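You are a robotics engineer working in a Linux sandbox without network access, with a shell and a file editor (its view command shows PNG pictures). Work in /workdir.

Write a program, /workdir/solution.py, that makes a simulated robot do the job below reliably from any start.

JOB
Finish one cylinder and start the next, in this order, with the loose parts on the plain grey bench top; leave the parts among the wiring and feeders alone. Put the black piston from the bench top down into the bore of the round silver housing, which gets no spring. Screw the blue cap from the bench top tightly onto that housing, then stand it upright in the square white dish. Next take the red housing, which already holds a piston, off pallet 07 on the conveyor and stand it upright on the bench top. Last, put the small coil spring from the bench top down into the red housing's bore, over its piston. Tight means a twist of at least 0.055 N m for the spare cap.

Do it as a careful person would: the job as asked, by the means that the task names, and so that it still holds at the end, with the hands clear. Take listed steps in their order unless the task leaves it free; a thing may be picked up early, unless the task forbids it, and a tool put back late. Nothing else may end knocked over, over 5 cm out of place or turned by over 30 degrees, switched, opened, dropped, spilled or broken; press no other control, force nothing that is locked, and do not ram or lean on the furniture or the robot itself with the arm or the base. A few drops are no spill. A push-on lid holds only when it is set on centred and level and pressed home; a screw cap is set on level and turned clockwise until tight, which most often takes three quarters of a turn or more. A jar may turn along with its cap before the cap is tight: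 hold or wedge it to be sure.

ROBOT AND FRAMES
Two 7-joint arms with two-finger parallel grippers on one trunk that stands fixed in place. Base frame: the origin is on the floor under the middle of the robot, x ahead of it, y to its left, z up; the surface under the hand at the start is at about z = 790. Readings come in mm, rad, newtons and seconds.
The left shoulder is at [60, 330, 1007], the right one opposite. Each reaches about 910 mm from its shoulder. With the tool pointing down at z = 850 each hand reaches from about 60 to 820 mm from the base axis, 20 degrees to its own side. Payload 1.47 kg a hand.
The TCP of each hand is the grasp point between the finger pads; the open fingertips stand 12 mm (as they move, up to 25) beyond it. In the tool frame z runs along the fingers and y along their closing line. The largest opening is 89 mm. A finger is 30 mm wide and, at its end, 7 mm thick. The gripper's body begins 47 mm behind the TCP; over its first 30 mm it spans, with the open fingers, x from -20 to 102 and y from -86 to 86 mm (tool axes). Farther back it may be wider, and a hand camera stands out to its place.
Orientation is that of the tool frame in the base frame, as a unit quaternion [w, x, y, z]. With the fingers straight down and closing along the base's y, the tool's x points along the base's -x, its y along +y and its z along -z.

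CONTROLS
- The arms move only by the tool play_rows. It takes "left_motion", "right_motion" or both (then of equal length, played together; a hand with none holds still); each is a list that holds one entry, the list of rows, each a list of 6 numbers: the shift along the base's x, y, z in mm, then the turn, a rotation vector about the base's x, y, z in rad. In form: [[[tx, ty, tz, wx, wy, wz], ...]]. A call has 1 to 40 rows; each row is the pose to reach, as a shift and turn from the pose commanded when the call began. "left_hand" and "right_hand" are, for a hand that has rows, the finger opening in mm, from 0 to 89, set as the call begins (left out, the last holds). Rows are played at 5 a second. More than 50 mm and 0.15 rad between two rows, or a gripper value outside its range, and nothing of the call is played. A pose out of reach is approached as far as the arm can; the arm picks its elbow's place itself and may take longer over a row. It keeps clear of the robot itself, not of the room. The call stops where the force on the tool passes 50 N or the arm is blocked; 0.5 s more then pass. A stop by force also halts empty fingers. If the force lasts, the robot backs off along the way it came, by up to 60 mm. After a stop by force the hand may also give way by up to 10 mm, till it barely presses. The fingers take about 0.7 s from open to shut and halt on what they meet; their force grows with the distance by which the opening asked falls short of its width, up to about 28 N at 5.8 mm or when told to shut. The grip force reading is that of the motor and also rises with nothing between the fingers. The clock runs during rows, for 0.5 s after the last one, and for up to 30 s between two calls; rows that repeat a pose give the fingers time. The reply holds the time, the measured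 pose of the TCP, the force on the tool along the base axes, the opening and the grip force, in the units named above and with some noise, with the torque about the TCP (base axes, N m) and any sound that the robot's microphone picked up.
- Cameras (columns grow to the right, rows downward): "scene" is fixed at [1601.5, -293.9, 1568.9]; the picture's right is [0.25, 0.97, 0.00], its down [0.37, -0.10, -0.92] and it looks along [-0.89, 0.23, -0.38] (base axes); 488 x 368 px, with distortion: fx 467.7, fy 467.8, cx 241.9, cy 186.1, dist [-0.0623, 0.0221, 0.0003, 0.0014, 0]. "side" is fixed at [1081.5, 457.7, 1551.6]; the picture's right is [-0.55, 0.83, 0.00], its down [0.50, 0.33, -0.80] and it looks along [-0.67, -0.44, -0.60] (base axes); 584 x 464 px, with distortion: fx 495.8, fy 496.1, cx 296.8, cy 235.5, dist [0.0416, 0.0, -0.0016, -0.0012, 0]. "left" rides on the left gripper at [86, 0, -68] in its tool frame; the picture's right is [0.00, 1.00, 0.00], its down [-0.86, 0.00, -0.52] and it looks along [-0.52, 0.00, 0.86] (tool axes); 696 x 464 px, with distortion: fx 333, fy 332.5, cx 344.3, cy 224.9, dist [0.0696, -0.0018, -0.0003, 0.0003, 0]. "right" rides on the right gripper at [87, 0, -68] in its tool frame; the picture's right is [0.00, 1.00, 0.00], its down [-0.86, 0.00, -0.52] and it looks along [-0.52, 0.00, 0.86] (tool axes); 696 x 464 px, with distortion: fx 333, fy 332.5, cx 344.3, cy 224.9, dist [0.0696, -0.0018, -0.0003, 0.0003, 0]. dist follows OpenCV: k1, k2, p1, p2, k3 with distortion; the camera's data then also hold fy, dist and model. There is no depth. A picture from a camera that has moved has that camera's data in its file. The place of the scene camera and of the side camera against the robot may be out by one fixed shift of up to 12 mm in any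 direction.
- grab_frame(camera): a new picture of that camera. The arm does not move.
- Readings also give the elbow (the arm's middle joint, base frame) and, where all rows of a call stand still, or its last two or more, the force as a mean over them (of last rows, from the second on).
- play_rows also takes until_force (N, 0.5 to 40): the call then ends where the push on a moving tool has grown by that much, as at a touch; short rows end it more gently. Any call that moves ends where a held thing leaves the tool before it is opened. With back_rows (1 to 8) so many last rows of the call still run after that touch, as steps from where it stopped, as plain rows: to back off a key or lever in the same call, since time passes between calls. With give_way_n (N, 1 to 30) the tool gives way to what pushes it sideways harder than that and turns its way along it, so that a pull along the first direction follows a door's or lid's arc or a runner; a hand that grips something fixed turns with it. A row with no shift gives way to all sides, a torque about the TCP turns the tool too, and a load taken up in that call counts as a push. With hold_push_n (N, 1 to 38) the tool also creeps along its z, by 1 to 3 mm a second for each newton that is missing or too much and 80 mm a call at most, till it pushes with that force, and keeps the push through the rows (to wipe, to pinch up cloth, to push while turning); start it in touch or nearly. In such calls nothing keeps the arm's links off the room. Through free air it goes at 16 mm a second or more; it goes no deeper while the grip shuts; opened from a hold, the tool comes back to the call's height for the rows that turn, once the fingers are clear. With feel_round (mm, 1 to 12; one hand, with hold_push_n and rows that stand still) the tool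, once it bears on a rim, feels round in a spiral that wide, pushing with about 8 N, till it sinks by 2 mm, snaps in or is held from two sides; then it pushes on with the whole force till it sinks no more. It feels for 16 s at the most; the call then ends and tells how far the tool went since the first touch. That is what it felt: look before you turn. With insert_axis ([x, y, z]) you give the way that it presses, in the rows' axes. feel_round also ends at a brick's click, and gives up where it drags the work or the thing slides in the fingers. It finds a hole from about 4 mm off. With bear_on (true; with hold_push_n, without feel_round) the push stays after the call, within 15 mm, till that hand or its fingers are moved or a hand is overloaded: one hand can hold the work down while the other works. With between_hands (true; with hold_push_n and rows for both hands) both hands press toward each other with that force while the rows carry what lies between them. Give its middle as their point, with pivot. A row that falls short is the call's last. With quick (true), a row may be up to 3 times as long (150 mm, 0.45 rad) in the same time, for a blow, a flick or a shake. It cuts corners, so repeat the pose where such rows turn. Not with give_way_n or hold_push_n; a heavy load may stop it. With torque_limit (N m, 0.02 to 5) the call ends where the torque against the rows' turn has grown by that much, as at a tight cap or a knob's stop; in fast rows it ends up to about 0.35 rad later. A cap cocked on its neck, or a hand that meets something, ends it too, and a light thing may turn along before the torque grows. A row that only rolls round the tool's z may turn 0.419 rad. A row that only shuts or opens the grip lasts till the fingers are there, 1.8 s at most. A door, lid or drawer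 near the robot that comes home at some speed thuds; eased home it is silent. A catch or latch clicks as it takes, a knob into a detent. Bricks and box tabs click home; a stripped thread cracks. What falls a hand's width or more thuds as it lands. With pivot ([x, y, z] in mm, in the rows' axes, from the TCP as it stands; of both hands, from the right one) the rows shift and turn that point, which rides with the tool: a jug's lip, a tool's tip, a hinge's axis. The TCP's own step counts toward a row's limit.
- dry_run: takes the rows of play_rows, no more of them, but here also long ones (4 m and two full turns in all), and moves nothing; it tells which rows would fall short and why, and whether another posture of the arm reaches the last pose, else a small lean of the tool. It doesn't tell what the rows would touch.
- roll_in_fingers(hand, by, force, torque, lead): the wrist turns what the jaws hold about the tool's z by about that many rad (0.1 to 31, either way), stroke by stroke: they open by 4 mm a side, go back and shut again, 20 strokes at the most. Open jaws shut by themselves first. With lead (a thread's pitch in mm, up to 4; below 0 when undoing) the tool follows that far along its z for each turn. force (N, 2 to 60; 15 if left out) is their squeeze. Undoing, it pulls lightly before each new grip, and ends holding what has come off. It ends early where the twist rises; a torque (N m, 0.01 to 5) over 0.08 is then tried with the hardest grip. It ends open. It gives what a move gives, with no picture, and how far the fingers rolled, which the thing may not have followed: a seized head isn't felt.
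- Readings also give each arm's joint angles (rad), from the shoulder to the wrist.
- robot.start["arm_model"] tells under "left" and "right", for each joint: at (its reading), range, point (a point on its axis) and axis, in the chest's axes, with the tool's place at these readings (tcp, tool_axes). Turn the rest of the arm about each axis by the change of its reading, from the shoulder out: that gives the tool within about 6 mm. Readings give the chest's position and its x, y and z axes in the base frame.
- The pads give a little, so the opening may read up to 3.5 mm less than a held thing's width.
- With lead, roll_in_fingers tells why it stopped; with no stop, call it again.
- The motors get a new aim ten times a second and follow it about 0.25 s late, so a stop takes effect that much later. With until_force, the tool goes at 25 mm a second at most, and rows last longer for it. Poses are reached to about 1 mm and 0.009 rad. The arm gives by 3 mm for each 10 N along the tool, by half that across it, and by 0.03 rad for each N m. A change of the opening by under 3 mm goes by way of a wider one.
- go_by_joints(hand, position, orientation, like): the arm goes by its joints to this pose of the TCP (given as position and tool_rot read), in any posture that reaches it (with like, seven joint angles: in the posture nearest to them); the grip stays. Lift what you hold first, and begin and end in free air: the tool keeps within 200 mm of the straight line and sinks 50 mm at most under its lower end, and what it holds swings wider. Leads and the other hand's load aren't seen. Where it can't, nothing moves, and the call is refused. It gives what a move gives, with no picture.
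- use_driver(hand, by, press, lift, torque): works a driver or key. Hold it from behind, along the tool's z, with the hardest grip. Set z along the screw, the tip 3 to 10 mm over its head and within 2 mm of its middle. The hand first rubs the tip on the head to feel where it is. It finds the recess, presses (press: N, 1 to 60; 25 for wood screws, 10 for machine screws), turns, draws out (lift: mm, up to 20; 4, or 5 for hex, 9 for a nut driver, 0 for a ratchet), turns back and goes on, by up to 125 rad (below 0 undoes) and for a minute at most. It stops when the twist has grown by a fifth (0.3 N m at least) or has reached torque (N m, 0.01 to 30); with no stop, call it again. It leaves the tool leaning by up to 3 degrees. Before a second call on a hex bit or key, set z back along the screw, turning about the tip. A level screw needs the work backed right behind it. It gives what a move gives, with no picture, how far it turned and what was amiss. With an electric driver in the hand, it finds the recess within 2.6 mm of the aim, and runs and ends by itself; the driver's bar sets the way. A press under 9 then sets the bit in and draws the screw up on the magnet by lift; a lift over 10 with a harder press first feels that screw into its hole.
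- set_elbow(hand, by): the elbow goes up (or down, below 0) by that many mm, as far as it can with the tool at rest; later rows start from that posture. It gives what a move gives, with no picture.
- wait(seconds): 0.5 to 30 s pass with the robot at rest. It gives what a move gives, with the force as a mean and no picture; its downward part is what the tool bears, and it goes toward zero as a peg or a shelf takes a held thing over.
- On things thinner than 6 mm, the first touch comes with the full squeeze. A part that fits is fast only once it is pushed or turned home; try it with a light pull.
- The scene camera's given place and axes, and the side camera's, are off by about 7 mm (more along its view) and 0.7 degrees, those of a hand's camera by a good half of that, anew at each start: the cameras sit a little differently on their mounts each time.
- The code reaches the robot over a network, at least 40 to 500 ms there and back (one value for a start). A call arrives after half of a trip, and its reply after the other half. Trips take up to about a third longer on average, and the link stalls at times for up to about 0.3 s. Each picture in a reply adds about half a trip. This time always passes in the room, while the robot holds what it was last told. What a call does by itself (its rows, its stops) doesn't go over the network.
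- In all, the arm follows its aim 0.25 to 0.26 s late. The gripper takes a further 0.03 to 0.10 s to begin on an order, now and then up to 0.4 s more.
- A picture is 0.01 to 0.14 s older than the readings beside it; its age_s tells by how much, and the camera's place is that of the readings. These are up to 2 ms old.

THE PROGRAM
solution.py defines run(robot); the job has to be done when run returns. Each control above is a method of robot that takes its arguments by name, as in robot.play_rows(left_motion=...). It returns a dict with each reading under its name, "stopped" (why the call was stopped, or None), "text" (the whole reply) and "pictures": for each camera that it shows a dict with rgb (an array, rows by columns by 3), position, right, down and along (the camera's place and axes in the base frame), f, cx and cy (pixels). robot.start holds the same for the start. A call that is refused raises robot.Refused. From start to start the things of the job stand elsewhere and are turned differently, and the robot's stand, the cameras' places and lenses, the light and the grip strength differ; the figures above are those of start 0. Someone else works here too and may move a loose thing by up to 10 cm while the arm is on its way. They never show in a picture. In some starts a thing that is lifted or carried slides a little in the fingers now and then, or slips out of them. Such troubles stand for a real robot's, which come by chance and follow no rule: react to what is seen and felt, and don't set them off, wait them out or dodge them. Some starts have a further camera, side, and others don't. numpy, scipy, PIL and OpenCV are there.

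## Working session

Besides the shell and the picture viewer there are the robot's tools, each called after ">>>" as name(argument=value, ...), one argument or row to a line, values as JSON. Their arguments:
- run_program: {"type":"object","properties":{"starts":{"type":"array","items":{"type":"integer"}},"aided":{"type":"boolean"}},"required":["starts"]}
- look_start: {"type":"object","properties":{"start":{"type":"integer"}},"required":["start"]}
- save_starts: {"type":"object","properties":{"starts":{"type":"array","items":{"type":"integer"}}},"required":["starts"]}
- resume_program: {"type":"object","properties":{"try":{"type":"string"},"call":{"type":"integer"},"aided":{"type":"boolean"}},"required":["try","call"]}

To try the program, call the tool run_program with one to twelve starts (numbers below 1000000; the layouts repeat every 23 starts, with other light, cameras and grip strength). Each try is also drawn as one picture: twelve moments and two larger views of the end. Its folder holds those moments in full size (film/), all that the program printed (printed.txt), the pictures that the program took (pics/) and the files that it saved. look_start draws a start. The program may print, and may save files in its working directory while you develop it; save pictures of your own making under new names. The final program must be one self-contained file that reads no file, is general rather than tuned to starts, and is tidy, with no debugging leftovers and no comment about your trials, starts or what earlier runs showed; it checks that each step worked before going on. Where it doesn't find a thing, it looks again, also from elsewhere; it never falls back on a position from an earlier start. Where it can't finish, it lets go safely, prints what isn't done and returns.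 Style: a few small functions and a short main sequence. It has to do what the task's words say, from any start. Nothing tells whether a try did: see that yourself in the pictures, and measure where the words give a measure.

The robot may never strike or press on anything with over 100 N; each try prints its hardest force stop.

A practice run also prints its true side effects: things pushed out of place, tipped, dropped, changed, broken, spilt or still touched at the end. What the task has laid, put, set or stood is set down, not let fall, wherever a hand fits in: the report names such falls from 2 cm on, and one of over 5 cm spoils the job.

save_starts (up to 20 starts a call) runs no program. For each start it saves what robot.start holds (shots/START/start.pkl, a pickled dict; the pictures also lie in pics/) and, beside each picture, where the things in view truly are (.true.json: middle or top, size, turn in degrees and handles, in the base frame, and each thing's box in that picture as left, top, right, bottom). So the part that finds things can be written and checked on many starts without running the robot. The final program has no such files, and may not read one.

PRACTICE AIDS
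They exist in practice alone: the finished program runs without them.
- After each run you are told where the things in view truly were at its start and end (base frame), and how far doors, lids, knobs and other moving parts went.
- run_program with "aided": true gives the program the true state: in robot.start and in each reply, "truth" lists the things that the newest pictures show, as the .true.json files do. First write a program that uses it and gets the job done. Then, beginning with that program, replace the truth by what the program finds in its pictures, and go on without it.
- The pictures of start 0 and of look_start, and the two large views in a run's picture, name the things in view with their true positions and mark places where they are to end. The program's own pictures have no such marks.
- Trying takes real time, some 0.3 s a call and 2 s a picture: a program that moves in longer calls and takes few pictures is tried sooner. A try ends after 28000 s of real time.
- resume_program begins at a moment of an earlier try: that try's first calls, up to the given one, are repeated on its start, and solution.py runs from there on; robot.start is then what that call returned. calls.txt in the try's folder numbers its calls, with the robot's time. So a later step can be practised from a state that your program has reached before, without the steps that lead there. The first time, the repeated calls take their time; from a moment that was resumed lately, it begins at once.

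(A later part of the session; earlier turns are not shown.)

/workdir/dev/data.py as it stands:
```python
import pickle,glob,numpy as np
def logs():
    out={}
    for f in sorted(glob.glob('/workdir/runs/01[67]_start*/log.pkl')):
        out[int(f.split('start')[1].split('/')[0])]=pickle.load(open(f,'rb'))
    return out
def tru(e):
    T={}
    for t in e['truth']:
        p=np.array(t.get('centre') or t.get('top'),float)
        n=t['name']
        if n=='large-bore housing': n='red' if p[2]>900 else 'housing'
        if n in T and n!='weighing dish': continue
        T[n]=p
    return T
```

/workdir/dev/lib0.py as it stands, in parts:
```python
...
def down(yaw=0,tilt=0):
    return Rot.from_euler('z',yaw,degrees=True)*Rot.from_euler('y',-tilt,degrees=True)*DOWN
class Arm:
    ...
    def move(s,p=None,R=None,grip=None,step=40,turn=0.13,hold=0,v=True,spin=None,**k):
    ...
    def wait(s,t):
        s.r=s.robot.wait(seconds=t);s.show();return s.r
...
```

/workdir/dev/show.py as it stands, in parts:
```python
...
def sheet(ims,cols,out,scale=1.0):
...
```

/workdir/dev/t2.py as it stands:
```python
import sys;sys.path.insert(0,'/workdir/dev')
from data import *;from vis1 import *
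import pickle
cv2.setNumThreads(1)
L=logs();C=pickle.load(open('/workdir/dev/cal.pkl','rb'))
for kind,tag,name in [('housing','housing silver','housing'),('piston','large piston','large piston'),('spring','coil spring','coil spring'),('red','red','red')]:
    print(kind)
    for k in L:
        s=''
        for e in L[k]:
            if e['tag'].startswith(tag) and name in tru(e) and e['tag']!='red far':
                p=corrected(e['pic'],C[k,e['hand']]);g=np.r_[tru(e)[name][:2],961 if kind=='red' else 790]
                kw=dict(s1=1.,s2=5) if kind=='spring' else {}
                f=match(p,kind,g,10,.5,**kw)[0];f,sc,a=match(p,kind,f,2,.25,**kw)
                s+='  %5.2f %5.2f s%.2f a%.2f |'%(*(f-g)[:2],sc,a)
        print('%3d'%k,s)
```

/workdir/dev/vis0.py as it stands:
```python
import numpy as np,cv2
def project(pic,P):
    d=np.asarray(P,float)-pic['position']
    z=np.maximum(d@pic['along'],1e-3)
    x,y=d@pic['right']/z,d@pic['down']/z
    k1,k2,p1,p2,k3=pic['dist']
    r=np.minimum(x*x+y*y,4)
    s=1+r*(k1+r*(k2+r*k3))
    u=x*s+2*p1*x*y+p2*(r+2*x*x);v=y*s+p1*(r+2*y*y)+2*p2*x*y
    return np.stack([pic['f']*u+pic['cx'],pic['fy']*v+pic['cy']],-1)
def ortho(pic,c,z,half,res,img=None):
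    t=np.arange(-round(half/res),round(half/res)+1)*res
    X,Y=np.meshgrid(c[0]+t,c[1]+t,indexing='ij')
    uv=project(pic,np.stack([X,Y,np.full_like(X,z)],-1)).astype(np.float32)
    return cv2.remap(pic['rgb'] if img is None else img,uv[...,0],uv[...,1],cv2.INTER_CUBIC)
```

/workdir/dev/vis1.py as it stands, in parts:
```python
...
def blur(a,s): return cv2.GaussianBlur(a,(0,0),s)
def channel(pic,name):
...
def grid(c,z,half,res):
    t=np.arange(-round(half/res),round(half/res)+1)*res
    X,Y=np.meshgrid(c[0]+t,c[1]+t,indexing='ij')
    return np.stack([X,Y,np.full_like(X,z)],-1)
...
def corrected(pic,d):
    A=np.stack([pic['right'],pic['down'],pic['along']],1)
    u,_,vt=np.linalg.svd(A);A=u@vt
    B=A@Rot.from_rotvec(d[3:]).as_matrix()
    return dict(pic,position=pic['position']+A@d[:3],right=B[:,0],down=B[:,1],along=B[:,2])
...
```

View /workdir/v/a.png

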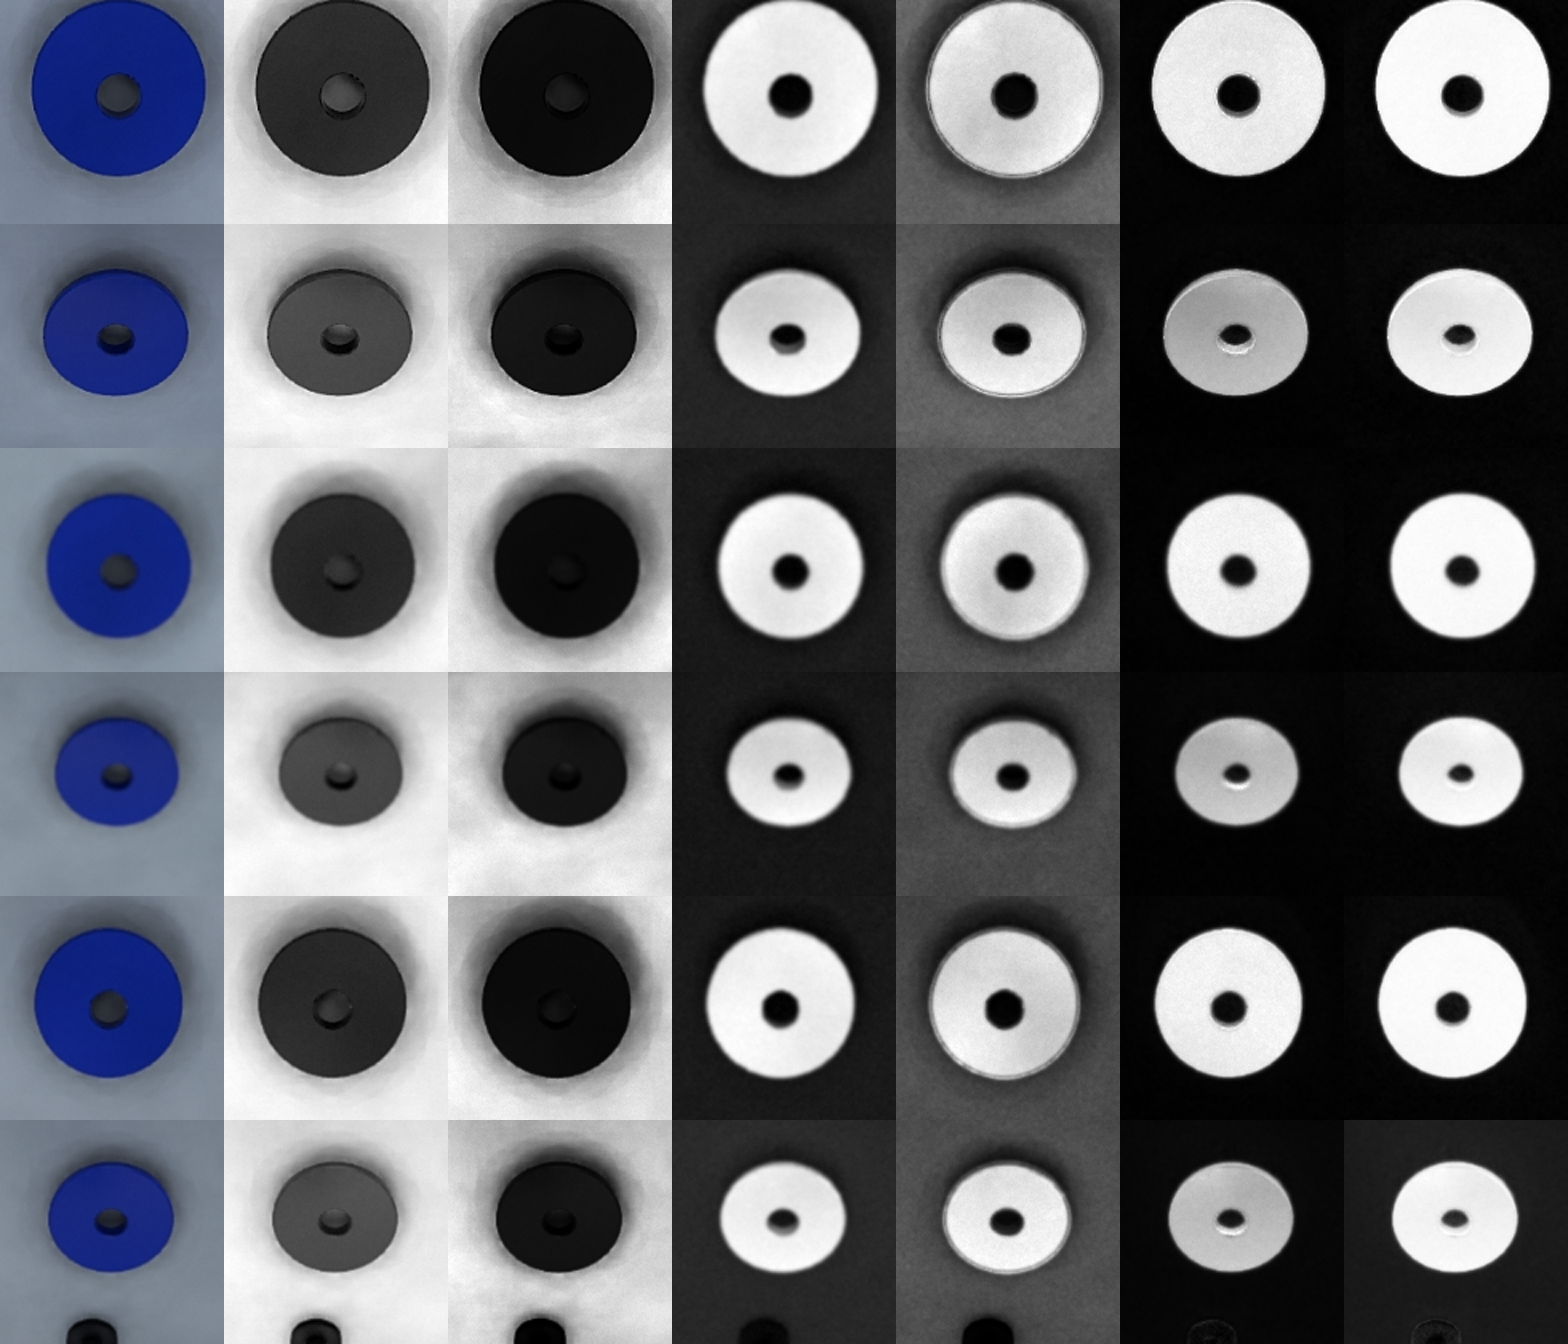

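```bash
cd /workdir; cat >> dev/vis1.py <<'E'

def gap(eye,slope,foot,z0,z1):
    a=eye[:2]+slope*(foot[2]+z0-eye[2])-foot[:2]
    t=np.clip(-(a*slope).sum(-1)/((slope*slope).sum(-1)+1e-9),0,z1-z0)
    return a+slope*t[...,None]
def outline(pic,near,ch='blue3'):
    b=channel(pic,ch);uv=project(pic,near+[0,0,8])
    b=cv2.resize(b,None,fx=3,fy=3,interpolation=cv2.INTER_CUBIC)
    lev=(np.percentile(b,99.7)+np.median(b))/2
    cs=[(c[:,0]-1.)/3 for c in cv2.findContours(np.uint8(b>lev),cv2.RETR_EXTERNAL,cv2.CHAIN_APPROX_NONE)[0] if cv2.contourArea(c)>9000]
    c=min(cs,key=lambda c:np.linalg.norm(c.mean(0)-uv))
    c=c[np.linspace(0,len(c)-1,120).astype(int)]
    K=np.array([[pic['f'],0,pic['cx']],[0,pic['fy'],pic['cy']],[0,0,1]])
    n=cv2.undistortPoints(c[:,None].copy(),K,np.array(pic['dist']))[:,0]
    return np.c_[n,np.ones(len(n))]
def calibrate(pics,guess,ch='blue3'):
    rays=[outline(p,guess,ch) for p in pics]
    def res(x):
        out=[]
        for p,r in zip(pics,rays):
            q=corrected(p,x[:6]);v=r@np.array([q['right'],q['down'],q['along']])
            a=gap(q['position'],v[:,:2]/v[:,2:],np.r_[x[6:8],guess[2]],x[9],8)
            out.append(np.linalg.norm(a,axis=1)-x[8]+x[10]*(q['position'][2]-guess[2])/333)
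        return np.r_[np.ravel(out)/.5,x[:3]/5,x[3:6]/.008,x[9]-4]
    s=least_squares(res,np.r_[np.zeros(6),guess[:2],20,4,0],x_scale=[1,1,1,.005,.005,.005,1,1,1,1,1])
    return s.x[:6],s.x[6:],s.fun[:-7]*.5
E
cat > dev/t1.py <<'E'
import sys;sys.path.insert(0,'/workdir/dev')
from data import *;from vis1 import *
import vis1,pickle
cv2.setNumThreads(1)
L=logs();C={}
for k in L:
    for h in('left','right'):
        E=[e for e in L[k] if e['tag']=='cal' and e['hand']==h]
        g=np.r_[tru(E[0])['spare cap'][:2],790]
        d,c,r=calibrate([e['pic'] for e in E],g,sys.argv[1])
        C[k,h]=d
        print(k,h,d[:3],np.degrees(d[3:]),c[:2]-g[:2],c[2:],'rms %.2f max %.2f'%(r.std(),abs(r).max()))
pickle.dump(C,open('/workdir/dev/cal.pkl','wb'))
E
export OMP_NUM_THREADS=1; python3 dev/t1.py blue;python3 dev/t1.py blue3; python3 dev/t2.py
```

```text
1 left [-2.94  2.56 -2.33] [-0.29  0.1   0.33] [-0.18  0.12] [19.8   6.75  0.35] rms 0.10 max 0.33
1 right [2.01 0.26 1.97] [-0.47 -0.11 -0.22] [ 0.09 -0.65] [19.66  6.58  0.18] rms 0.12 max 0.37
17 left [-0.62  1.04 -2.86] [-0.31 -0.18 -0.4 ] [0.13 0.11] [19.91  6.63  0.71] rms 0.13 max 0.46
17 right [ 0.67  3.32 -9.45] [0.2  0.1  0.12] [ 0.49 -0.43] [19.88  6.82  0.52] rms 0.14 max 0.53
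8 left [-0.31  0.58 -2.61] [-0.17 -0.11  0.08] [-0.14 -0.24] [19.71  6.8   0.31] rms 0.13 max 0.38
8 right [-0.73 -0.88 -0.44] [ 0.18  0.02 -0.15] [ 0.5  -0.66] [19.69  6.57  0.24] rms 0.10 max 0.38
11 left [-3.64 -1.78 -3.91] [-0.06  0.34  0.04] [ 0.57 -0.07] [19.84  6.5   0.47] rms 0.13 max 0.44
11 right [ 1.99 -3.58  3.61] [-0.47  0.13 -0.13] [-0.32 -0.7 ] [19.73  6.64  0.35] rms 0.09 max 0.33
20 left [1.89 2.66 9.1 ] [ 0.08  0.4  -0.03] [-0.22 -0.27] [19.85  6.62  0.43] rms 0.14 max 0.39
20 right [-0.63 -0.56 -1.13] [-0.27  0.07 -0.01] [0.28 0.04] [19.85  6.59  0.44] rms 0.11 max 0.35
3 left [ 4.32 -0.03  5.53] [ 0.34 -0.11  0.05] [-0.08 -0.55] [19.9   6.62  0.51] rms 0.12 max 0.38
3 right [0.43 2.89 0.97] [ 0.28  0.12 -0.18] [-0.31  0.23] [19.91  6.63  0.55] rms 0.10 max 0.35
33 left [ 0.15 -2.2   1.05] [ 0.13 -0.1   0.07] [-0.02 -0.47] [19.76  6.83  0.36] rms 0.11 max 0.37
33 right [-2.87 -6.71 -4.9 ] [-0.03  0.21 -0.16] [0.36 0.1 ] [19.72  6.87  0.32] rms 0.11 max 0.31
4 left [ -0.95   1.33 -13.94] [-0.08 -0.02 -0.57] [0.72 0.1 ] [19.72  6.56  0.35] rms 0.13 max 0.43
4 right [-0.04 -1.56 -2.21] [ 0.04 -0.01  0.25] [-0.22 -0.46] [19.84  6.61  0.51] rms 0.10 max 0.33
45 left [-0.79  0.85  2.  ] [0.27 0.11 0.03] [-0.51 -0.16] [19.85  7.24  0.41] rms 0.14 max 0.42
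45 right [ 0.08  2.22 -3.38] [-0.05  0.11  0.46] [0.23 0.15] [19.65  7.05  0.18] rms 0.09 max 0.37
5 left [-2.22  0.17 12.49] [-0.06  0.54  0.09] [-0.51  0.19] [19.98  6.95  0.54] rms 0.12 max 0.46
5 right [ 1.1  -0.93  1.67] [-0.36  0.39 -0.21] [0.61 0.24] [19.88  6.7   0.68] rms 0.09 max 0.30
1 left [-2.73  2.62 -2.61] [-0.29  0.03  0.38] [-0.17  0.12] [19.93  5.49  0.38] rms 0.11 max 0.34
1 right [2.04 0.31 1.59] [-0.47 -0.12 -0.23] [ 0.12 -0.66] [19.79  5.38  0.2 ] rms 0.12 max 0.35
17 left [-0.5   1.07 -3.23] [-0.34 -0.23 -0.37] [0.02 0.16] [19.99  5.53  0.52] rms 0.11 max 0.33
17 right [ 0.71  3.35 -9.78] [0.19 0.08 0.11] [ 0.39 -0.4 ] [19.98  5.54  0.38] rms 0.11 max 0.34
8 left [-0.2   0.63 -2.98] [-0.18 -0.15  0.13] [-0.16 -0.21] [19.88  5.53  0.29] rms 0.15 max 0.45
8 right [-0.65 -0.82 -0.83] [ 0.18 -0.   -0.16] [ 0.48 -0.65] [19.8   5.39  0.18] rms 0.10 max 0.31
11 left [-3.53 -1.76 -4.24] [-0.09  0.3   0.07] [ 0.52 -0.05] [19.9   5.45  0.34] rms 0.13 max 0.41
11 right [ 2.04 -3.55  3.25] [-0.48  0.12 -0.16] [-0.36 -0.7 ] [19.8   5.28  0.2 ] rms 0.10 max 0.33
20 left [2.05 2.69 8.79] [0.06 0.35 0.  ] [-0.25 -0.24] [19.97  5.45  0.35] rms 0.13 max 0.38
20 right [-0.58 -0.51 -1.51] [-0.27  0.05 -0.02] [0.26 0.06] [19.98  5.41  0.44] rms 0.11 max 0.37
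3 left [ 4.44 -0.02  5.25] [ 0.32 -0.15  0.08] [-0.11 -0.54] [19.97  5.41  0.46] rms 0.11 max 0.32
3 right [0.46 3.   0.65] [ 0.29  0.11 -0.19] [-0.34  0.23] [20.03  5.44  0.51] rms 0.10 max 0.32
33 left [ 0.27 -2.17  0.72] [ 0.12 -0.14  0.1 ] [-0.04 -0.45] [19.88  5.48  0.25] rms 0.10 max 0.33
33 right [-2.83 -6.64 -5.33] [-0.03  0.2  -0.16] [0.36 0.13] [19.91  5.44  0.33] rms 0.10 max 0.32
4 left [ -0.75   1.44 -14.32] [-0.07 -0.08 -0.52] [0.7  0.11] [19.9   5.4   0.41] rms 0.11 max 0.35
4 right [-0.03 -1.44 -2.62] [ 0.05 -0.02  0.23] [-0.22 -0.47] [19.96  5.48  0.47] rms 0.10 max 0.29
45 left [-0.62  0.91  1.69] [0.28 0.05 0.07] [-0.52 -0.17] [19.98  5.59  0.31] rms 0.12 max 0.37
45 right [ 0.06  2.22 -3.77] [-0.07  0.12  0.45] [0.26 0.1 ] [19.78  5.64  0.06] rms 0.08 max 0.29
5 left [-2.07  0.2  12.19] [-0.06  0.49  0.13] [-0.54  0.19] [20.04  5.29  0.33] rms 0.10 max 0.36
5 right [ 1.13 -0.83  1.26] [-0.36  0.38 -0.23] [0.64 0.21] [20.01  5.46  0.52] rms 0.10 max 0.30
housing
  1   -0.10 -0.04 s0.77 a0.28 |  -0.56  0.25 s0.78 a0.28 |  -0.23  0.13 s0.75 a0.29 |
 17    0.27 -0.01 s0.77 a0.27 |   0.03  0.12 s0.78 a0.29 |   0.11  0.29 s0.73 a0.23 |
  8   -0.15 -0.12 s0.77 a0.27 |  -0.47  0.40 s0.78 a0.34 |  -0.78  0.07 s0.77 a0.33 |
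 11   -0.54 -0.96 s0.78 a0.36 |  -0.64 -0.62 s0.78 a0.37 |  -0.44 -0.77 s0.69 a0.21 |
 20    0.41  0.22 s0.77 a0.39 |   0.07  0.39 s0.78 a0.30 |   0.31  0.35 s0.71 a0.23 |
  3   -0.17  0.53 s0.78 a0.36 |  -0.39  0.28 s0.79 a0.33 |  -0.27  0.54 s0.71 a0.19 |
 33   -0.09 -0.30 s0.78 a0.28 |  -0.03 -0.37 s0.79 a0.27 |   0.06 -0.29 s0.74 a0.27 |
  4   -0.30 -0.21 s0.78 a0.28 |  -0.25 -0.23 s0.78 a0.26 |  -0.03 -0.17 s0.73 a0.19 |
 45   -0.44 -0.31 s0.77 a0.30 |  -0.38 -0.15 s0.78 a0.27 |  -0.40 -0.06 s0.73 a0.27 |
  5    0.84  0.27 s0.77 a0.25 |   0.32  0.31 s0.77 a0.25 |   0.63  0.46 s0.70 a0.18 |
piston
  1    0.04  0.03 s0.88 a0.52 |  -0.03  0.34 s0.92 a0.53 |  -0.48  0.44 s0.91 a0.48 |
 17    0.48 -0.39 s0.89 a0.53 |   0.46 -0.46 s0.92 a0.54 |   0.18 -0.27 s0.89 a0.49 |
  8    0.70 -0.72 s0.90 a0.82 |   0.82 -0.82 s0.92 a0.61 |   0.12 -0.41 s0.88 a0.50 |
 11   -0.17 -0.98 s0.87 a0.68 |  -0.51 -0.81 s0.91 a0.64 |  -0.46 -0.74 s0.87 a0.50 |
 20    0.65  0.12 s0.89 a0.66 |   0.29  0.02 s0.92 a0.57 |   0.46 -0.02 s0.89 a0.51 |
  3    0.26 -0.59 s0.88 a0.46 |  -0.07 -0.43 s0.92 a0.49 |   0.02 -0.33 s0.90 a0.43 |
 33    0.04 -0.43 s0.88 a0.50 |  -0.03 -0.37 s0.91 a0.50 |   0.03 -0.10 s0.92 a0.48 |
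  4    0.24 -0.39 s0.90 a0.61 |  -0.20 -0.24 s0.92 a0.56 |  -0.26 -0.45 s0.89 a0.51 |
 45   -0.30  0.09 s0.92 a0.55 |  -0.31 -0.11 s0.94 a0.56 |  -0.55  0.30 s0.92 a0.50 |
  5    0.90  0.04 s0.87 a0.46 |   0.10  0.46 s0.89 a0.49 |   0.01  0.80 s0.89 a0.41 |
spring
  1   -2.07 -1.62 s0.56 a0.80 |  -1.12 -0.25 s0.58 a0.86 |  -0.54  0.30 s0.56 a0.72 |
 17    7.00  9.07 s0.25 a0.43 |   5.47  2.66 s0.25 a0.43 |  -0.36 -0.84 s0.65 a0.72 |
  8   -0.36 -0.61 s0.69 a0.69 |  -0.02 -0.28 s0.71 a0.84 |  -1.64  0.23 s0.70 a0.82 |
 11   -0.08 -0.56 s0.77 a0.82 |  -0.17  0.15 s0.78 a1.00 |   0.25 -0.27 s0.74 a0.86 |
 20   -0.69 -0.04 s0.68 a0.76 |   0.55 -0.56 s0.32 a0.26 |  -0.05 -1.32 s0.71 a0.88 |   0.98 -0.60 s0.67 a1.07 |   0.68 -0.58 s0.69 a1.34 |   1.21  0.55 s0.67 a0.85 |
  3   -0.42 -0.07 s0.71 a0.96 |   0.11  0.01 s0.68 a1.01 |   0.12 -1.00 s0.67 a0.76 |
 33   -0.06 -0.20 s0.67 a0.88 |   0.58 -0.05 s0.69 a1.01 |   0.15 -0.13 s0.71 a1.01 |
  4    0.61  0.50 s0.76 a0.65 |   0.45  0.44 s0.72 a0.79 |   1.33 -0.67 s0.68 a0.66 |
 45   -1.46 -0.19 s0.63 a1.31 |  -0.60 -0.32 s0.68 a1.35 |  -0.42 -0.40 s0.72 a1.11 |
  5    1.54 -0.03 s0.72 a0.78 |   0.87 -0.11 s0.69 a0.88 |   1.03  1.71 s0.56 a0.62 |
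red
  1   -0.61  0.54 s0.62 a0.19 |  -0.21  0.62 s0.64 a0.18 |
 17   -0.09  0.51 s0.66 a0.21 |  -0.13  0.69 s0.70 a0.21 |
  8   -0.63 -0.06 s0.62 a0.20 |  -0.70  0.16 s0.64 a0.20 |
 11    0.19  0.14 s0.65 a0.20 |   0.28  0.33 s0.68 a0.20 |
 20    0.03  0.05 s0.61 a0.19 |  -0.33  0.11 s0.64 a0.20 |
  3   -0.18 -0.13 s0.63 a0.19 |  -0.39 -0.29 s0.65 a0.19 |
 33   -0.01 -0.48 s0.64 a0.21 |  -0.19  0.07 s0.65 a0.20 |
  4    0.44  0.53 s0.62 a0.17 |   0.54  0.47 s0.64 a0.18 |
 45   -0.65  0.28 s0.59 a0.18 |  -0.69  0.47 s0.62 a0.17 |
  5   -0.61  0.93 s0.61 a0.19 |  -0.53  0.87 s0.63 a0.20 |
```

```bash
cd /workdir; cat > dev/vis2.py <<'E'
import numpy as np,cv2
from vis1 import project,grid,corrected,gap,blur
def channel(pic,name):
    if name not in pic:
        r,g,b=np.moveaxis(pic['rgb'].astype(np.float32),2,0)
        grey=(r+g+b)/3
        if name=='grey': v=grey/np.median(grey[:250])
        if name=='blue':
            R,G,B=(r/128)**2.2,(g/128)**2.2,(b/128)**2.2
            v=(B-(R+G)/2)/(B+R+G+.03)
        pic[name]=v
    return pic[name]
def rectify(pic,ch,P):
    uv=project(pic,P).astype(np.float32)
    return cv2.remap(channel(pic,ch),uv[...,0],uv[...,1],cv2.INTER_CUBIC,borderMode=cv2.BORDER_REPLICATE)
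PAR=dict(eps=.04,s0=.3,s1=.8,r=6.5,n=6)
def grain(a,res):
    a=blur(a,PAR['s0']/res);gx,gy=np.gradient(a,res)
    e=gx*gx+gy*gy+PAR['eps']**2
    return blur(np.dstack([(gx*gx-gy*gy)/e,2*gx*gy/e]),PAR['s1']/res)
def spring(pic,foot,half,res,dbg=None,floor=.1):
    foot=np.array(foot,float);n=round(18/res);m=round(half/res)
    P=grid(foot,foot[2]+8.5,(n+m)*res,res);Q=P[m:-m,m:-m]
    eye=pic['position'];slope=(Q-eye)[...,:2]/(Q[0,0,2]-eye[2])
    T=np.zeros(Q.shape[:2]+(2,),np.float32)
    for z in np.linspace(.5,16.5,12):
        a=gap(eye,slope,foot,z,z);d=np.hypot(a[...,0],a[...,1])+1e-6
        w=np.exp(-(d-PAR['r'])**2/(2*PAR.get('w',.8)**2))/d**2
        T+=np.float32(np.dstack([(a[...,0]**2-a[...,1]**2)*w,2*a[...,0]*a[...,1]*w]))
    T=T/(np.linalg.norm(T,axis=2,keepdims=True)+PAR.get('k',1.5))
    T=blur(T,PAR['s1']/res)
    I=grain(rectify(pic,'grey',P),res)
    W=np.float32(np.linalg.norm(gap(eye,slope,foot,0,17),axis=2)<9.5)
    num=cv2.matchTemplate(I,T,cv2.TM_CCORR)
    den=np.sqrt((np.maximum(cv2.matchTemplate((I*I).sum(2),W,cv2.TM_CCORR),0)+floor**2*W.sum())*(T*T).sum())
    S=num/den
    i,j=np.unravel_index(np.argmax(S[1:-1,1:-1]),(2*m-1,2*m-1));i+=1;j+=1
    sub=lambda a,b,c:np.clip(.5*(a-c)/min(a-2*b+c,-1e-9),-1,1)
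    d=np.array([i+sub(*S[i-1:i+2,j])-m,j+sub(*S[i,j-1:j+2])-m,0])*res
    if dbg is not None: dbg+= [I,T]
    return foot+d,S[i,j],num[i,j]/(T*T).sum()
E
cat > dev/t5.py <<'E'
import sys;sys.path.insert(0,'/workdir/dev')
from data import *;from vis2 import *
import pickle
cv2.setNumThreads(1)
L=logs();C=pickle.load(open('/workdir/dev/cal.pkl','rb'))
def ev(v=True):
  errs=[];scs=[];neg=[]
  for tag,name in [('coil spring','coil spring'),('small piston','small piston')]:
    for k in L:
        s='';ee=[]
        for e in L[k]:
            if e['tag'].startswith(tag) and name in tru(e):
                p=corrected(e['pic'],C[k,e['hand']]);g=np.r_[tru(e)[name][:2],790]
                if project(p,g)[1]<15: continue
                f=spring(p,g,10,.33)[0];f,sc,a=spring(p,f,2,.33)
                s+='  %5.2f %5.2f s%.2f a%.2f |'%(*(f-g)[:2],sc,a)
                if name=='coil spring': ee.append((f-g)[:2]);scs.append(sc)
                else: neg.append(sc)
        if ee: errs+=list(np.array(ee)-np.mean(ee,0))
        if v:print('%3d'%k,s)
  print(PAR,'rms %.2f max %.2f'%(np.std(errs),np.abs(errs).max()),'pos %.2f %.2f neg %.2f'%(min(scs),np.median(scs),max(neg)))
ev()
base=dict(PAR)
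for k,vs in dict(eps=[.02,.08],s0=[.15,.5],s1=[.4,1.2],r=[6.2,6.8],w=[.5,1.1],k=[.5,5]).items():
    for v in vs:
        PAR.clear();PAR.update(base);PAR[k]=v;ev(False)
E
time OMP_NUM_THREADS=1 python3 dev/t5.py
```

```text
  1    0.61  0.60 s0.67 a0.61 |   0.12  0.63 s0.76 a0.69 |  -0.69  2.02 s0.72 a0.61 |
 17   -2.07 -0.68 s0.59 a0.57 |  -1.28 -0.26 s0.66 a0.64 |  -0.37  1.01 s0.70 a0.68 |
  8   -0.25 -0.05 s0.69 a0.63 |  -0.24 -0.25 s0.79 a0.78 |  -1.09  1.62 s0.71 a0.60 |
 11    0.48 -0.39 s0.59 a0.51 |   0.27 -0.07 s0.78 a0.80 |  -0.04  1.59 s0.71 a0.60 |
 20   -0.93  0.04 s0.75 a0.63 |  -0.63  0.39 s0.73 a0.64 |   0.34 -0.07 s0.75 a0.73 |   0.35 -0.10 s0.73 a0.72 |   0.57 -0.78 s0.79 a0.75 |
  3   -0.12 -0.41 s0.69 a0.64 |  -0.26 -0.58 s0.73 a0.71 |  -0.72  1.60 s0.74 a0.65 |
 33   -0.30 -0.30 s0.70 a0.63 |   0.44 -0.55 s0.76 a0.69 |  -0.09  0.64 s0.73 a0.66 |
  4    0.37  0.01 s0.60 a0.57 |  -0.37 -0.05 s0.73 a0.72 |  -0.30  1.82 s0.63 a0.50 |
 45   -0.72  0.06 s0.74 a0.67 |  -0.58 -0.41 s0.81 a0.80 |  -0.72  0.98 s0.81 a0.78 |
  5    1.58 -0.38 s0.65 a0.62 |   0.56  0.14 s0.71 a0.68 |   0.70  0.95 s0.63 a0.56 |
  1   -1.36 -0.10 s0.52 a0.56 |  -0.86 -0.09 s0.55 a0.59 |   1.74  1.13 s0.46 a0.47 |
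 17   -3.22  1.93 s0.51 a0.57 |  -2.73  1.69 s0.52 a0.59 |   1.15  1.90 s0.47 a0.50 |
  8   -2.89  1.39 s0.50 a0.56 |  -2.41  0.74 s0.53 a0.61 |   1.14  0.28 s0.45 a0.44 |
 11   -3.74  1.25 s0.51 a0.57 |  -3.36  1.10 s0.53 a0.61 |   0.40  2.32 s0.48 a0.49 |
 20   -2.48  2.25 s0.52 a0.59 |  -2.10  1.69 s0.53 a0.60 |   1.19  1.85 s0.48 a0.49 |
  3   -3.36  1.97 s0.49 a0.55 |  -2.01  1.30 s0.53 a0.59 |   0.14 -0.12 s0.47 a0.47 |
 33   -3.17  2.47 s0.51 a0.57 |  -2.69  2.22 s0.53 a0.61 |   0.84  3.32 s0.48 a0.46 |
  4   -2.90 -1.24 s0.46 a0.50 |  -2.18 -1.11 s0.52 a0.60 |   1.67 -3.02 s0.47 a0.52 |
 45    0.05  0.53 s0.53 a0.59 |   0.16  0.63 s0.57 a0.62 |   1.25  1.09 s0.41 a0.42 |
  5   -2.87  1.88 s0.51 a0.56 |  -1.78  1.40 s0.53 a0.59 |   2.02  1.62 s0.44 a0.46 |
{'eps': 0.04, 's0': 0.3, 's1': 0.8, 'r': 6.5, 'n': 6} rms 0.59 max 1.40 pos 0.59 0.72 neg 0.57
{'eps': 0.02, 's0': 0.3, 's1': 0.8, 'r': 6.5, 'n': 6} rms 0.69 max 1.72 pos 0.56 0.69 neg 0.56
{'eps': 0.08, 's0': 0.3, 's1': 0.8, 'r': 6.5, 'n': 6} rms 0.50 max 0.97 pos 0.58 0.74 neg 0.56
{'eps': 0.04, 's0': 0.15, 's1': 0.8, 'r': 6.5, 'n': 6} rms 0.51 max 1.00 pos 0.59 0.76 neg 0.59
{'eps': 0.04, 's0': 0.5, 's1': 0.8, 'r': 6.5, 'n': 6} rms 1.01 max 2.45 pos 0.54 0.66 neg 0.54
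{'eps': 0.04, 's0': 0.3, 's1': 0.4, 'r': 6.5, 'n': 6} rms 0.54 max 1.20 pos 0.48 0.61 neg 0.50
{'eps': 0.04, 's0': 0.3, 's1': 1.2, 'r': 6.5, 'n': 6} rms 0.60 max 1.33 pos 0.67 0.78 neg 0.63
{'eps': 0.04, 's0': 0.3, 's1': 0.8, 'r': 6.2, 'n': 6} rms 0.63 max 1.35 pos 0.56 0.70 neg 0.55
{'eps': 0.04, 's0': 0.3, 's1': 0.8, 'r': 6.8, 'n': 6} rms 0.57 max 1.45 pos 0.61 0.73 neg 0.58
{'eps': 0.04, 's0': 0.3, 's1': 0.8, 'r': 6.5, 'n': 6, 'w': 0.5} rms 0.69 max 1.43 pos 0.55 0.70 neg 0.51
{'eps': 0.04, 's0': 0.3, 's1': 0.8, 'r': 6.5, 'n': 6, 'w': 1.1} rms 0.53 max 1.29 pos 0.62 0.74 neg 0.62
{'eps': 0.04, 's0': 0.3, 's1': 0.8, 'r': 6.5, 'n': 6, 'k': 0.5} rms 0.48 max 1.20 pos 0.61 0.75 neg 0.59
{'eps': 0.04, 's0': 0.3, 's1': 0.8, 'r': 6.5, 'n': 6, 'k': 5} rms 0.73 max 1.54 pos 0.56 0.70 neg 0.55
real	0m56.717s
user	0m52.052s
sys	0m2.870s
```

```bash
cd /workdir; python3 - <<'E'
import sys;sys.path.insert(0,'dev')
from data import *;from show import sheet
L=logs()
sheet([e['pic']['rgb'] for k in (3,4) for e in L[k] if e['tag']=='red far']+[e['pic']['rgb'] for e in L[4] if e['tag']=='red'],2,'v/a.png',1.0)
import glob,cv2
sheet([cv2.imread(f)[...,::-1] for f in ['shots/3/pics/000_scene.png','shots/3/pics/000_side.png']],2,'v/b.png',1.6)
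E
```

```text
(no output)
```

View /workdir/v/a.png

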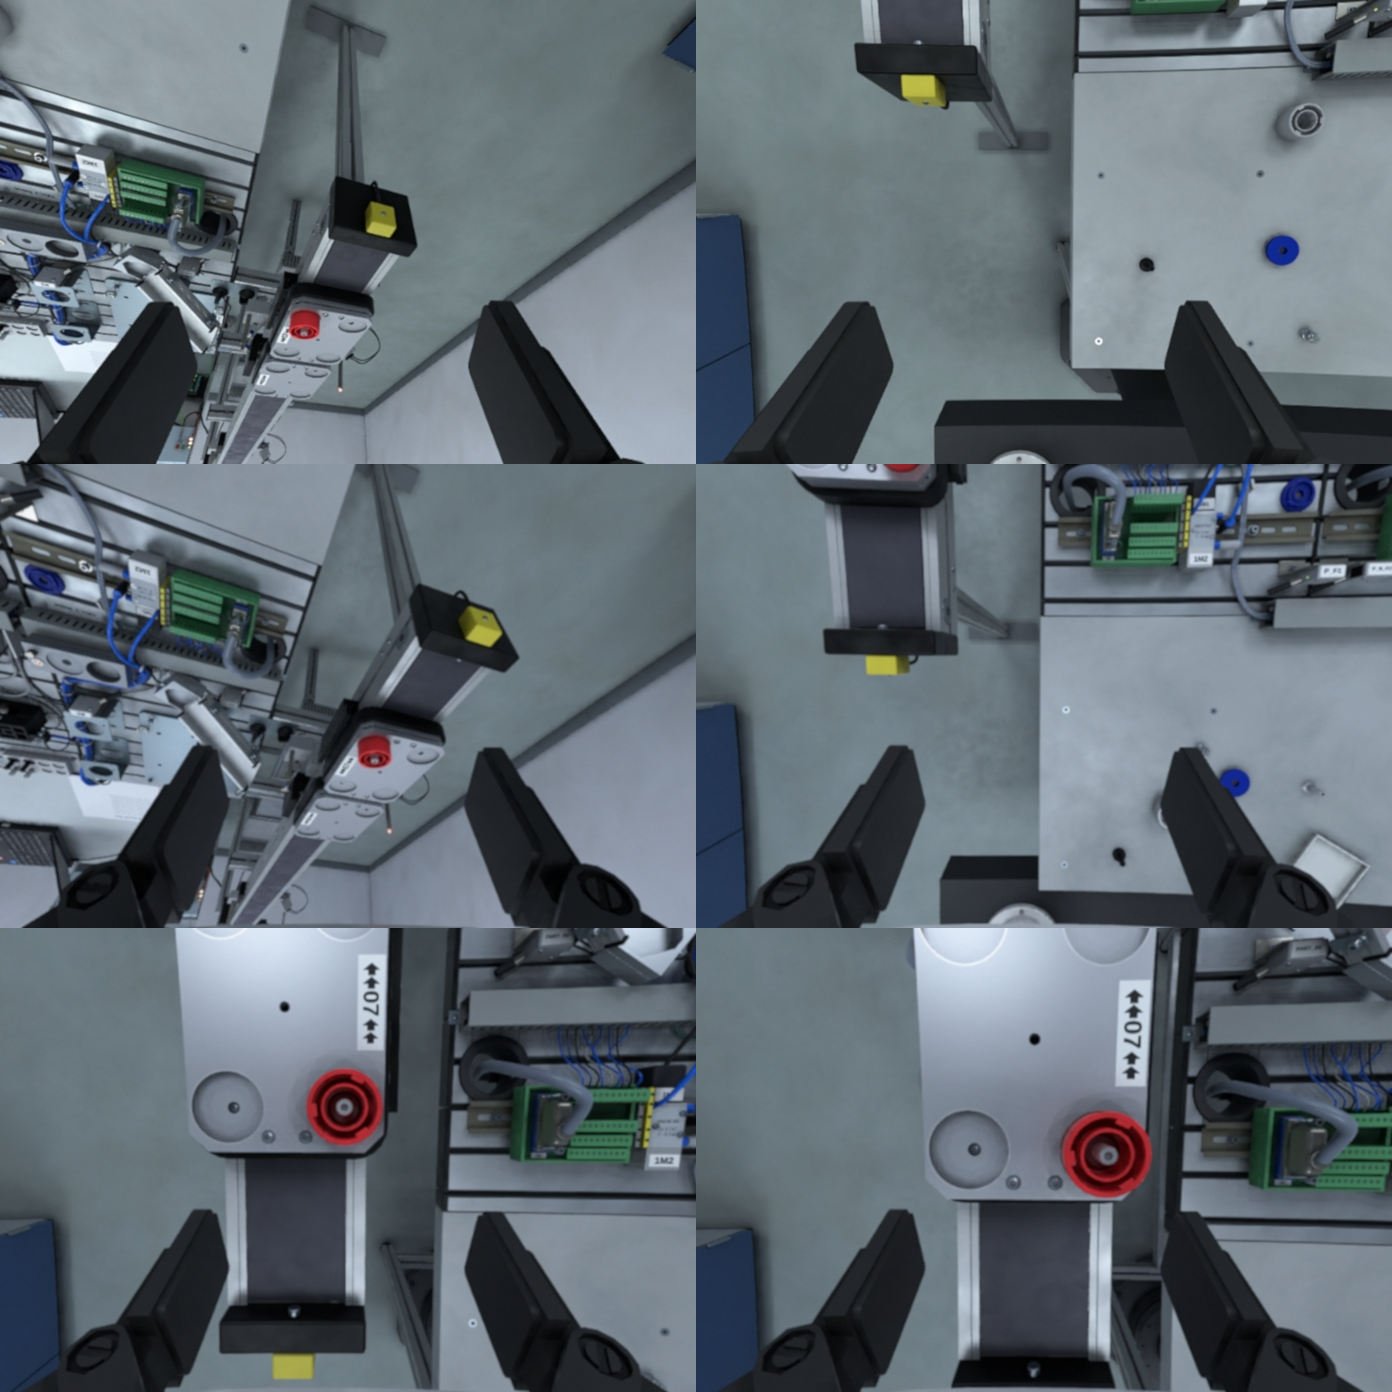

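View /workdir/v/b.png

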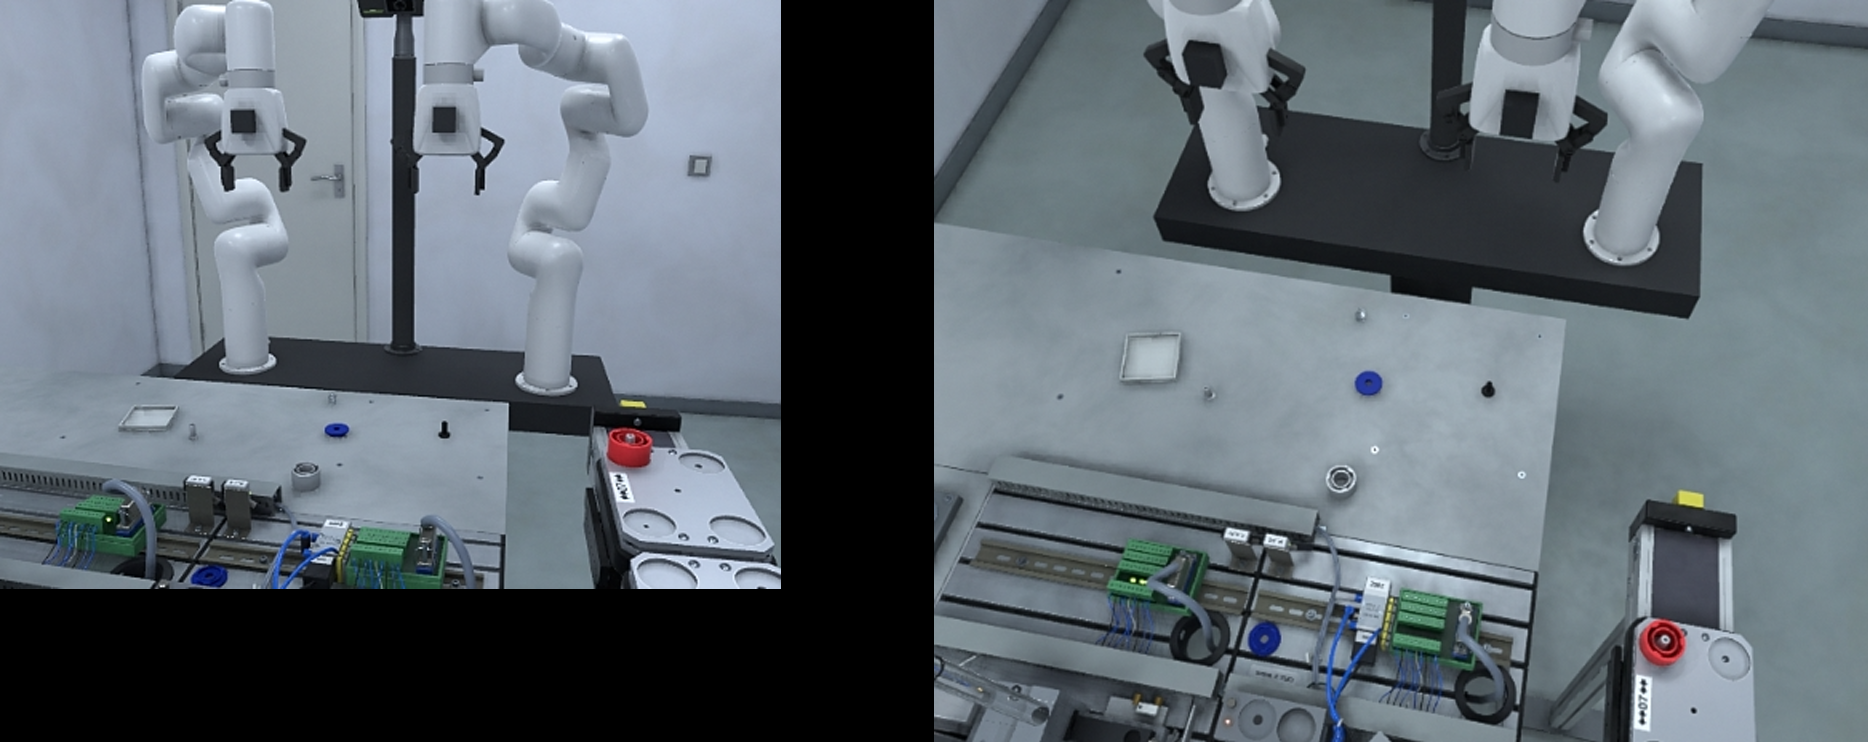

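```bash
cd /workdir; cat > solution.py <<'E'
import sys; sys.path.insert(0,'/workdir/dev')
from lib0 import *
def run(robot):
    A=Arm(robot,'left');rng=np.random.default_rng(0)
    def err(): return np.r_[A.pos-A.p,np.degrees((A.rot*A.R.inv()).as_rotvec())]
    for i in range(6):
        p=np.array([rng.uniform(300,560),rng.uniform(-150,200),880]);R=down(rng.uniform(10,100))
        A.move(p,R,v=False);s=f'{err()}'
        A.r=robot.wait(seconds=1);s+=f' w{err()[:3]}'
        A.move(v=False);s+=f' 0{err()[:3]}'
        A.move(A.p-[0,0,10],v=False,step=5);s+=f' d{err()}'
        print(s);s='    '
        tgt=A.p.copy()
        for j in range(5):
            e=A.pos-tgt;tgt[2]-=2
            A.move(A.p-[e[0],e[1],2],v=False);s+=f' {(A.pos-tgt)}'
        print(s)
E
```

```text
(no output)
```

>>> run_program(
  starts=[1],
)

```text
start 1: the program ran to its end; ended at 67 s after 54 calls; force stops 0; side effects: none; picture: runs/018_start1/film.png
truly, at the start (base frame, mm): large piston middle [462.0, 229.0, 802.0], turned 8.0 degrees; housing silver top [585.0, 139.0, 793.0], turned -46.0 degrees; large-bore housing middle [585.0, 139.0, 802.0], turned -124.0 degrees; weighing dish top [606.0, -42.0, 793.0], turned -167.0 degrees; large-bore housing middle [792.0, 413.0, 973.0], turned -100.0 degrees; assembly bench top top [480.0, -350.0, 790.0], turned -90.0 degrees; coil spring middle [556.0, 269.0, 798.0], turned -44.0 degrees; housing red top [792.0, 413.0, 964.0], turned -90.0 degrees; small piston middle [465.0, -70.0, 802.0], turned -90.0 degrees; spare cap middle [450.0, 30.0, 794.0], turned -90.0 degrees
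truly, at the end (base frame, mm): large piston middle [462.0, 229.0, 802.0], turned 8.0 degrees; housing silver top [585.0, 139.0, 793.0], turned -46.0 degrees; large-bore housing middle [585.0, 139.0, 802.0], turned -124.0 degrees; weighing dish top [606.0, -42.0, 793.0], turned -167.0 degrees; large-bore housing middle [792.0, 413.0, 973.0], turned -100.0 degrees; assembly bench top top [480.0, -350.0, 790.0], turned -90.0 degrees; coil spring middle [556.0, 269.0, 798.0], turned -44.0 degrees; housing red top [792.0, 413.0, 964.0], turned -90.0 degrees; spare cap middle [450.0, 30.0, 794.0], turned -90.0 degrees; small piston middle [465.0, -70.0, 802.0], turned -90.0 degrees; weighing dish middle [606.0, -42.0, 795.0], turned -167.0 degrees
truly, parts that move: spring slide slides from 0 (shut) to 80 (open) mm: 0 at the start, 0 to 0 on the way, 0 at the end
[ 0.09 -0.13  0.4   0.    0.    0.09] w[0.49 0.77 0.4 ] 0[ 0.09 -0.33 -0.5 ] d[ 0.09 -0.13 -0.4   0.11  0.01  0.09]
     [ 0.09 -0.13  0.3 ] [-0.91 -0.13 -0.3 ] [ 0.29 -0.13 -0.2 ] [ 0.39  0.07 -0.3 ] [-0.91  0.17 -0.5 ]
[ 0.   -0.04 -0.9  -0.24 -0.09 -0.04] w[ 0.4  -0.04 -1.  ] 0[ 0.4  -0.14 -1.  ] d[ 0.2  -0.24 -0.5  -0.16 -0.   -0.2 ]
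     [ 0.1  -0.14 -0.8 ] [-0.6   0.06 -0.7 ] [ 0.   -0.04 -0.7 ] [ 0.1  -0.14 -1.1 ] [ 0.2  -0.04 -0.8 ]
[ 0.57 -0.12 -0.1  -0.01  0.26  0.05] w[-0.53  0.48 -0.7 ] 0[-0.53  0.48 -0.7 ] d[-0.53  0.78 -0.4   0.1   0.06  0.15]
     [ 0.27 -1.22 -0.5 ] [ 0.57 -0.12 -0.2 ] [-0.73 -0.12  0.3 ] [-0.43 -0.22 -0.3 ] [ 0.37  0.08 -0.4 ]
[ 0.38 -0.35 -0.2  -0.01  0.11 -0.03] w[ 0.18 -0.55 -0.4 ] 0[ 0.18 -0.55 -0.4 ] d[ 0.58 -0.25  0.   -0.01  0.11  0.08]
     [-0.42 -0.05 -0.2 ] [-0.22 -0.15 -0.7 ] [-0.42 -0.25  0.3 ] [ 0.18 -0.45 -0.5 ] [-0.12 -0.35 -0.5 ]
[  3.27  54.25  -4.3    0.07  -0.09 -13.41] w[ 3.27 55.35 -4.4 ] 0[ 3.27 55.35 -4.4 ] d[  3.97  56.25  -4.4    0.     0.   -13.25]
     [ 5.07 55.05 -2.5 ] [ 4.97 55.05 -0.5 ] [ 5.77 53.95  1.7 ] [ 5.87 53.95  3.7 ] [ 6.77 53.95  5.7 ]
[ 32.13 328.09   5.3   -0.61  -0.08 -12.21] w[ 33.43 328.19   5.4 ] 0[ 33.43 328.19   5.4 ] d[ 33.13 328.29   5.8   -0.46  -0.13 -12.06]
     [-0.47 -0.41  6.8 ] [ 0.53 -0.51  7.1 ] [-0.17  1.09  6.2 ] [ 0.03 -0.11  6.4 ] [ 0.13 -0.01  6.  ]
```

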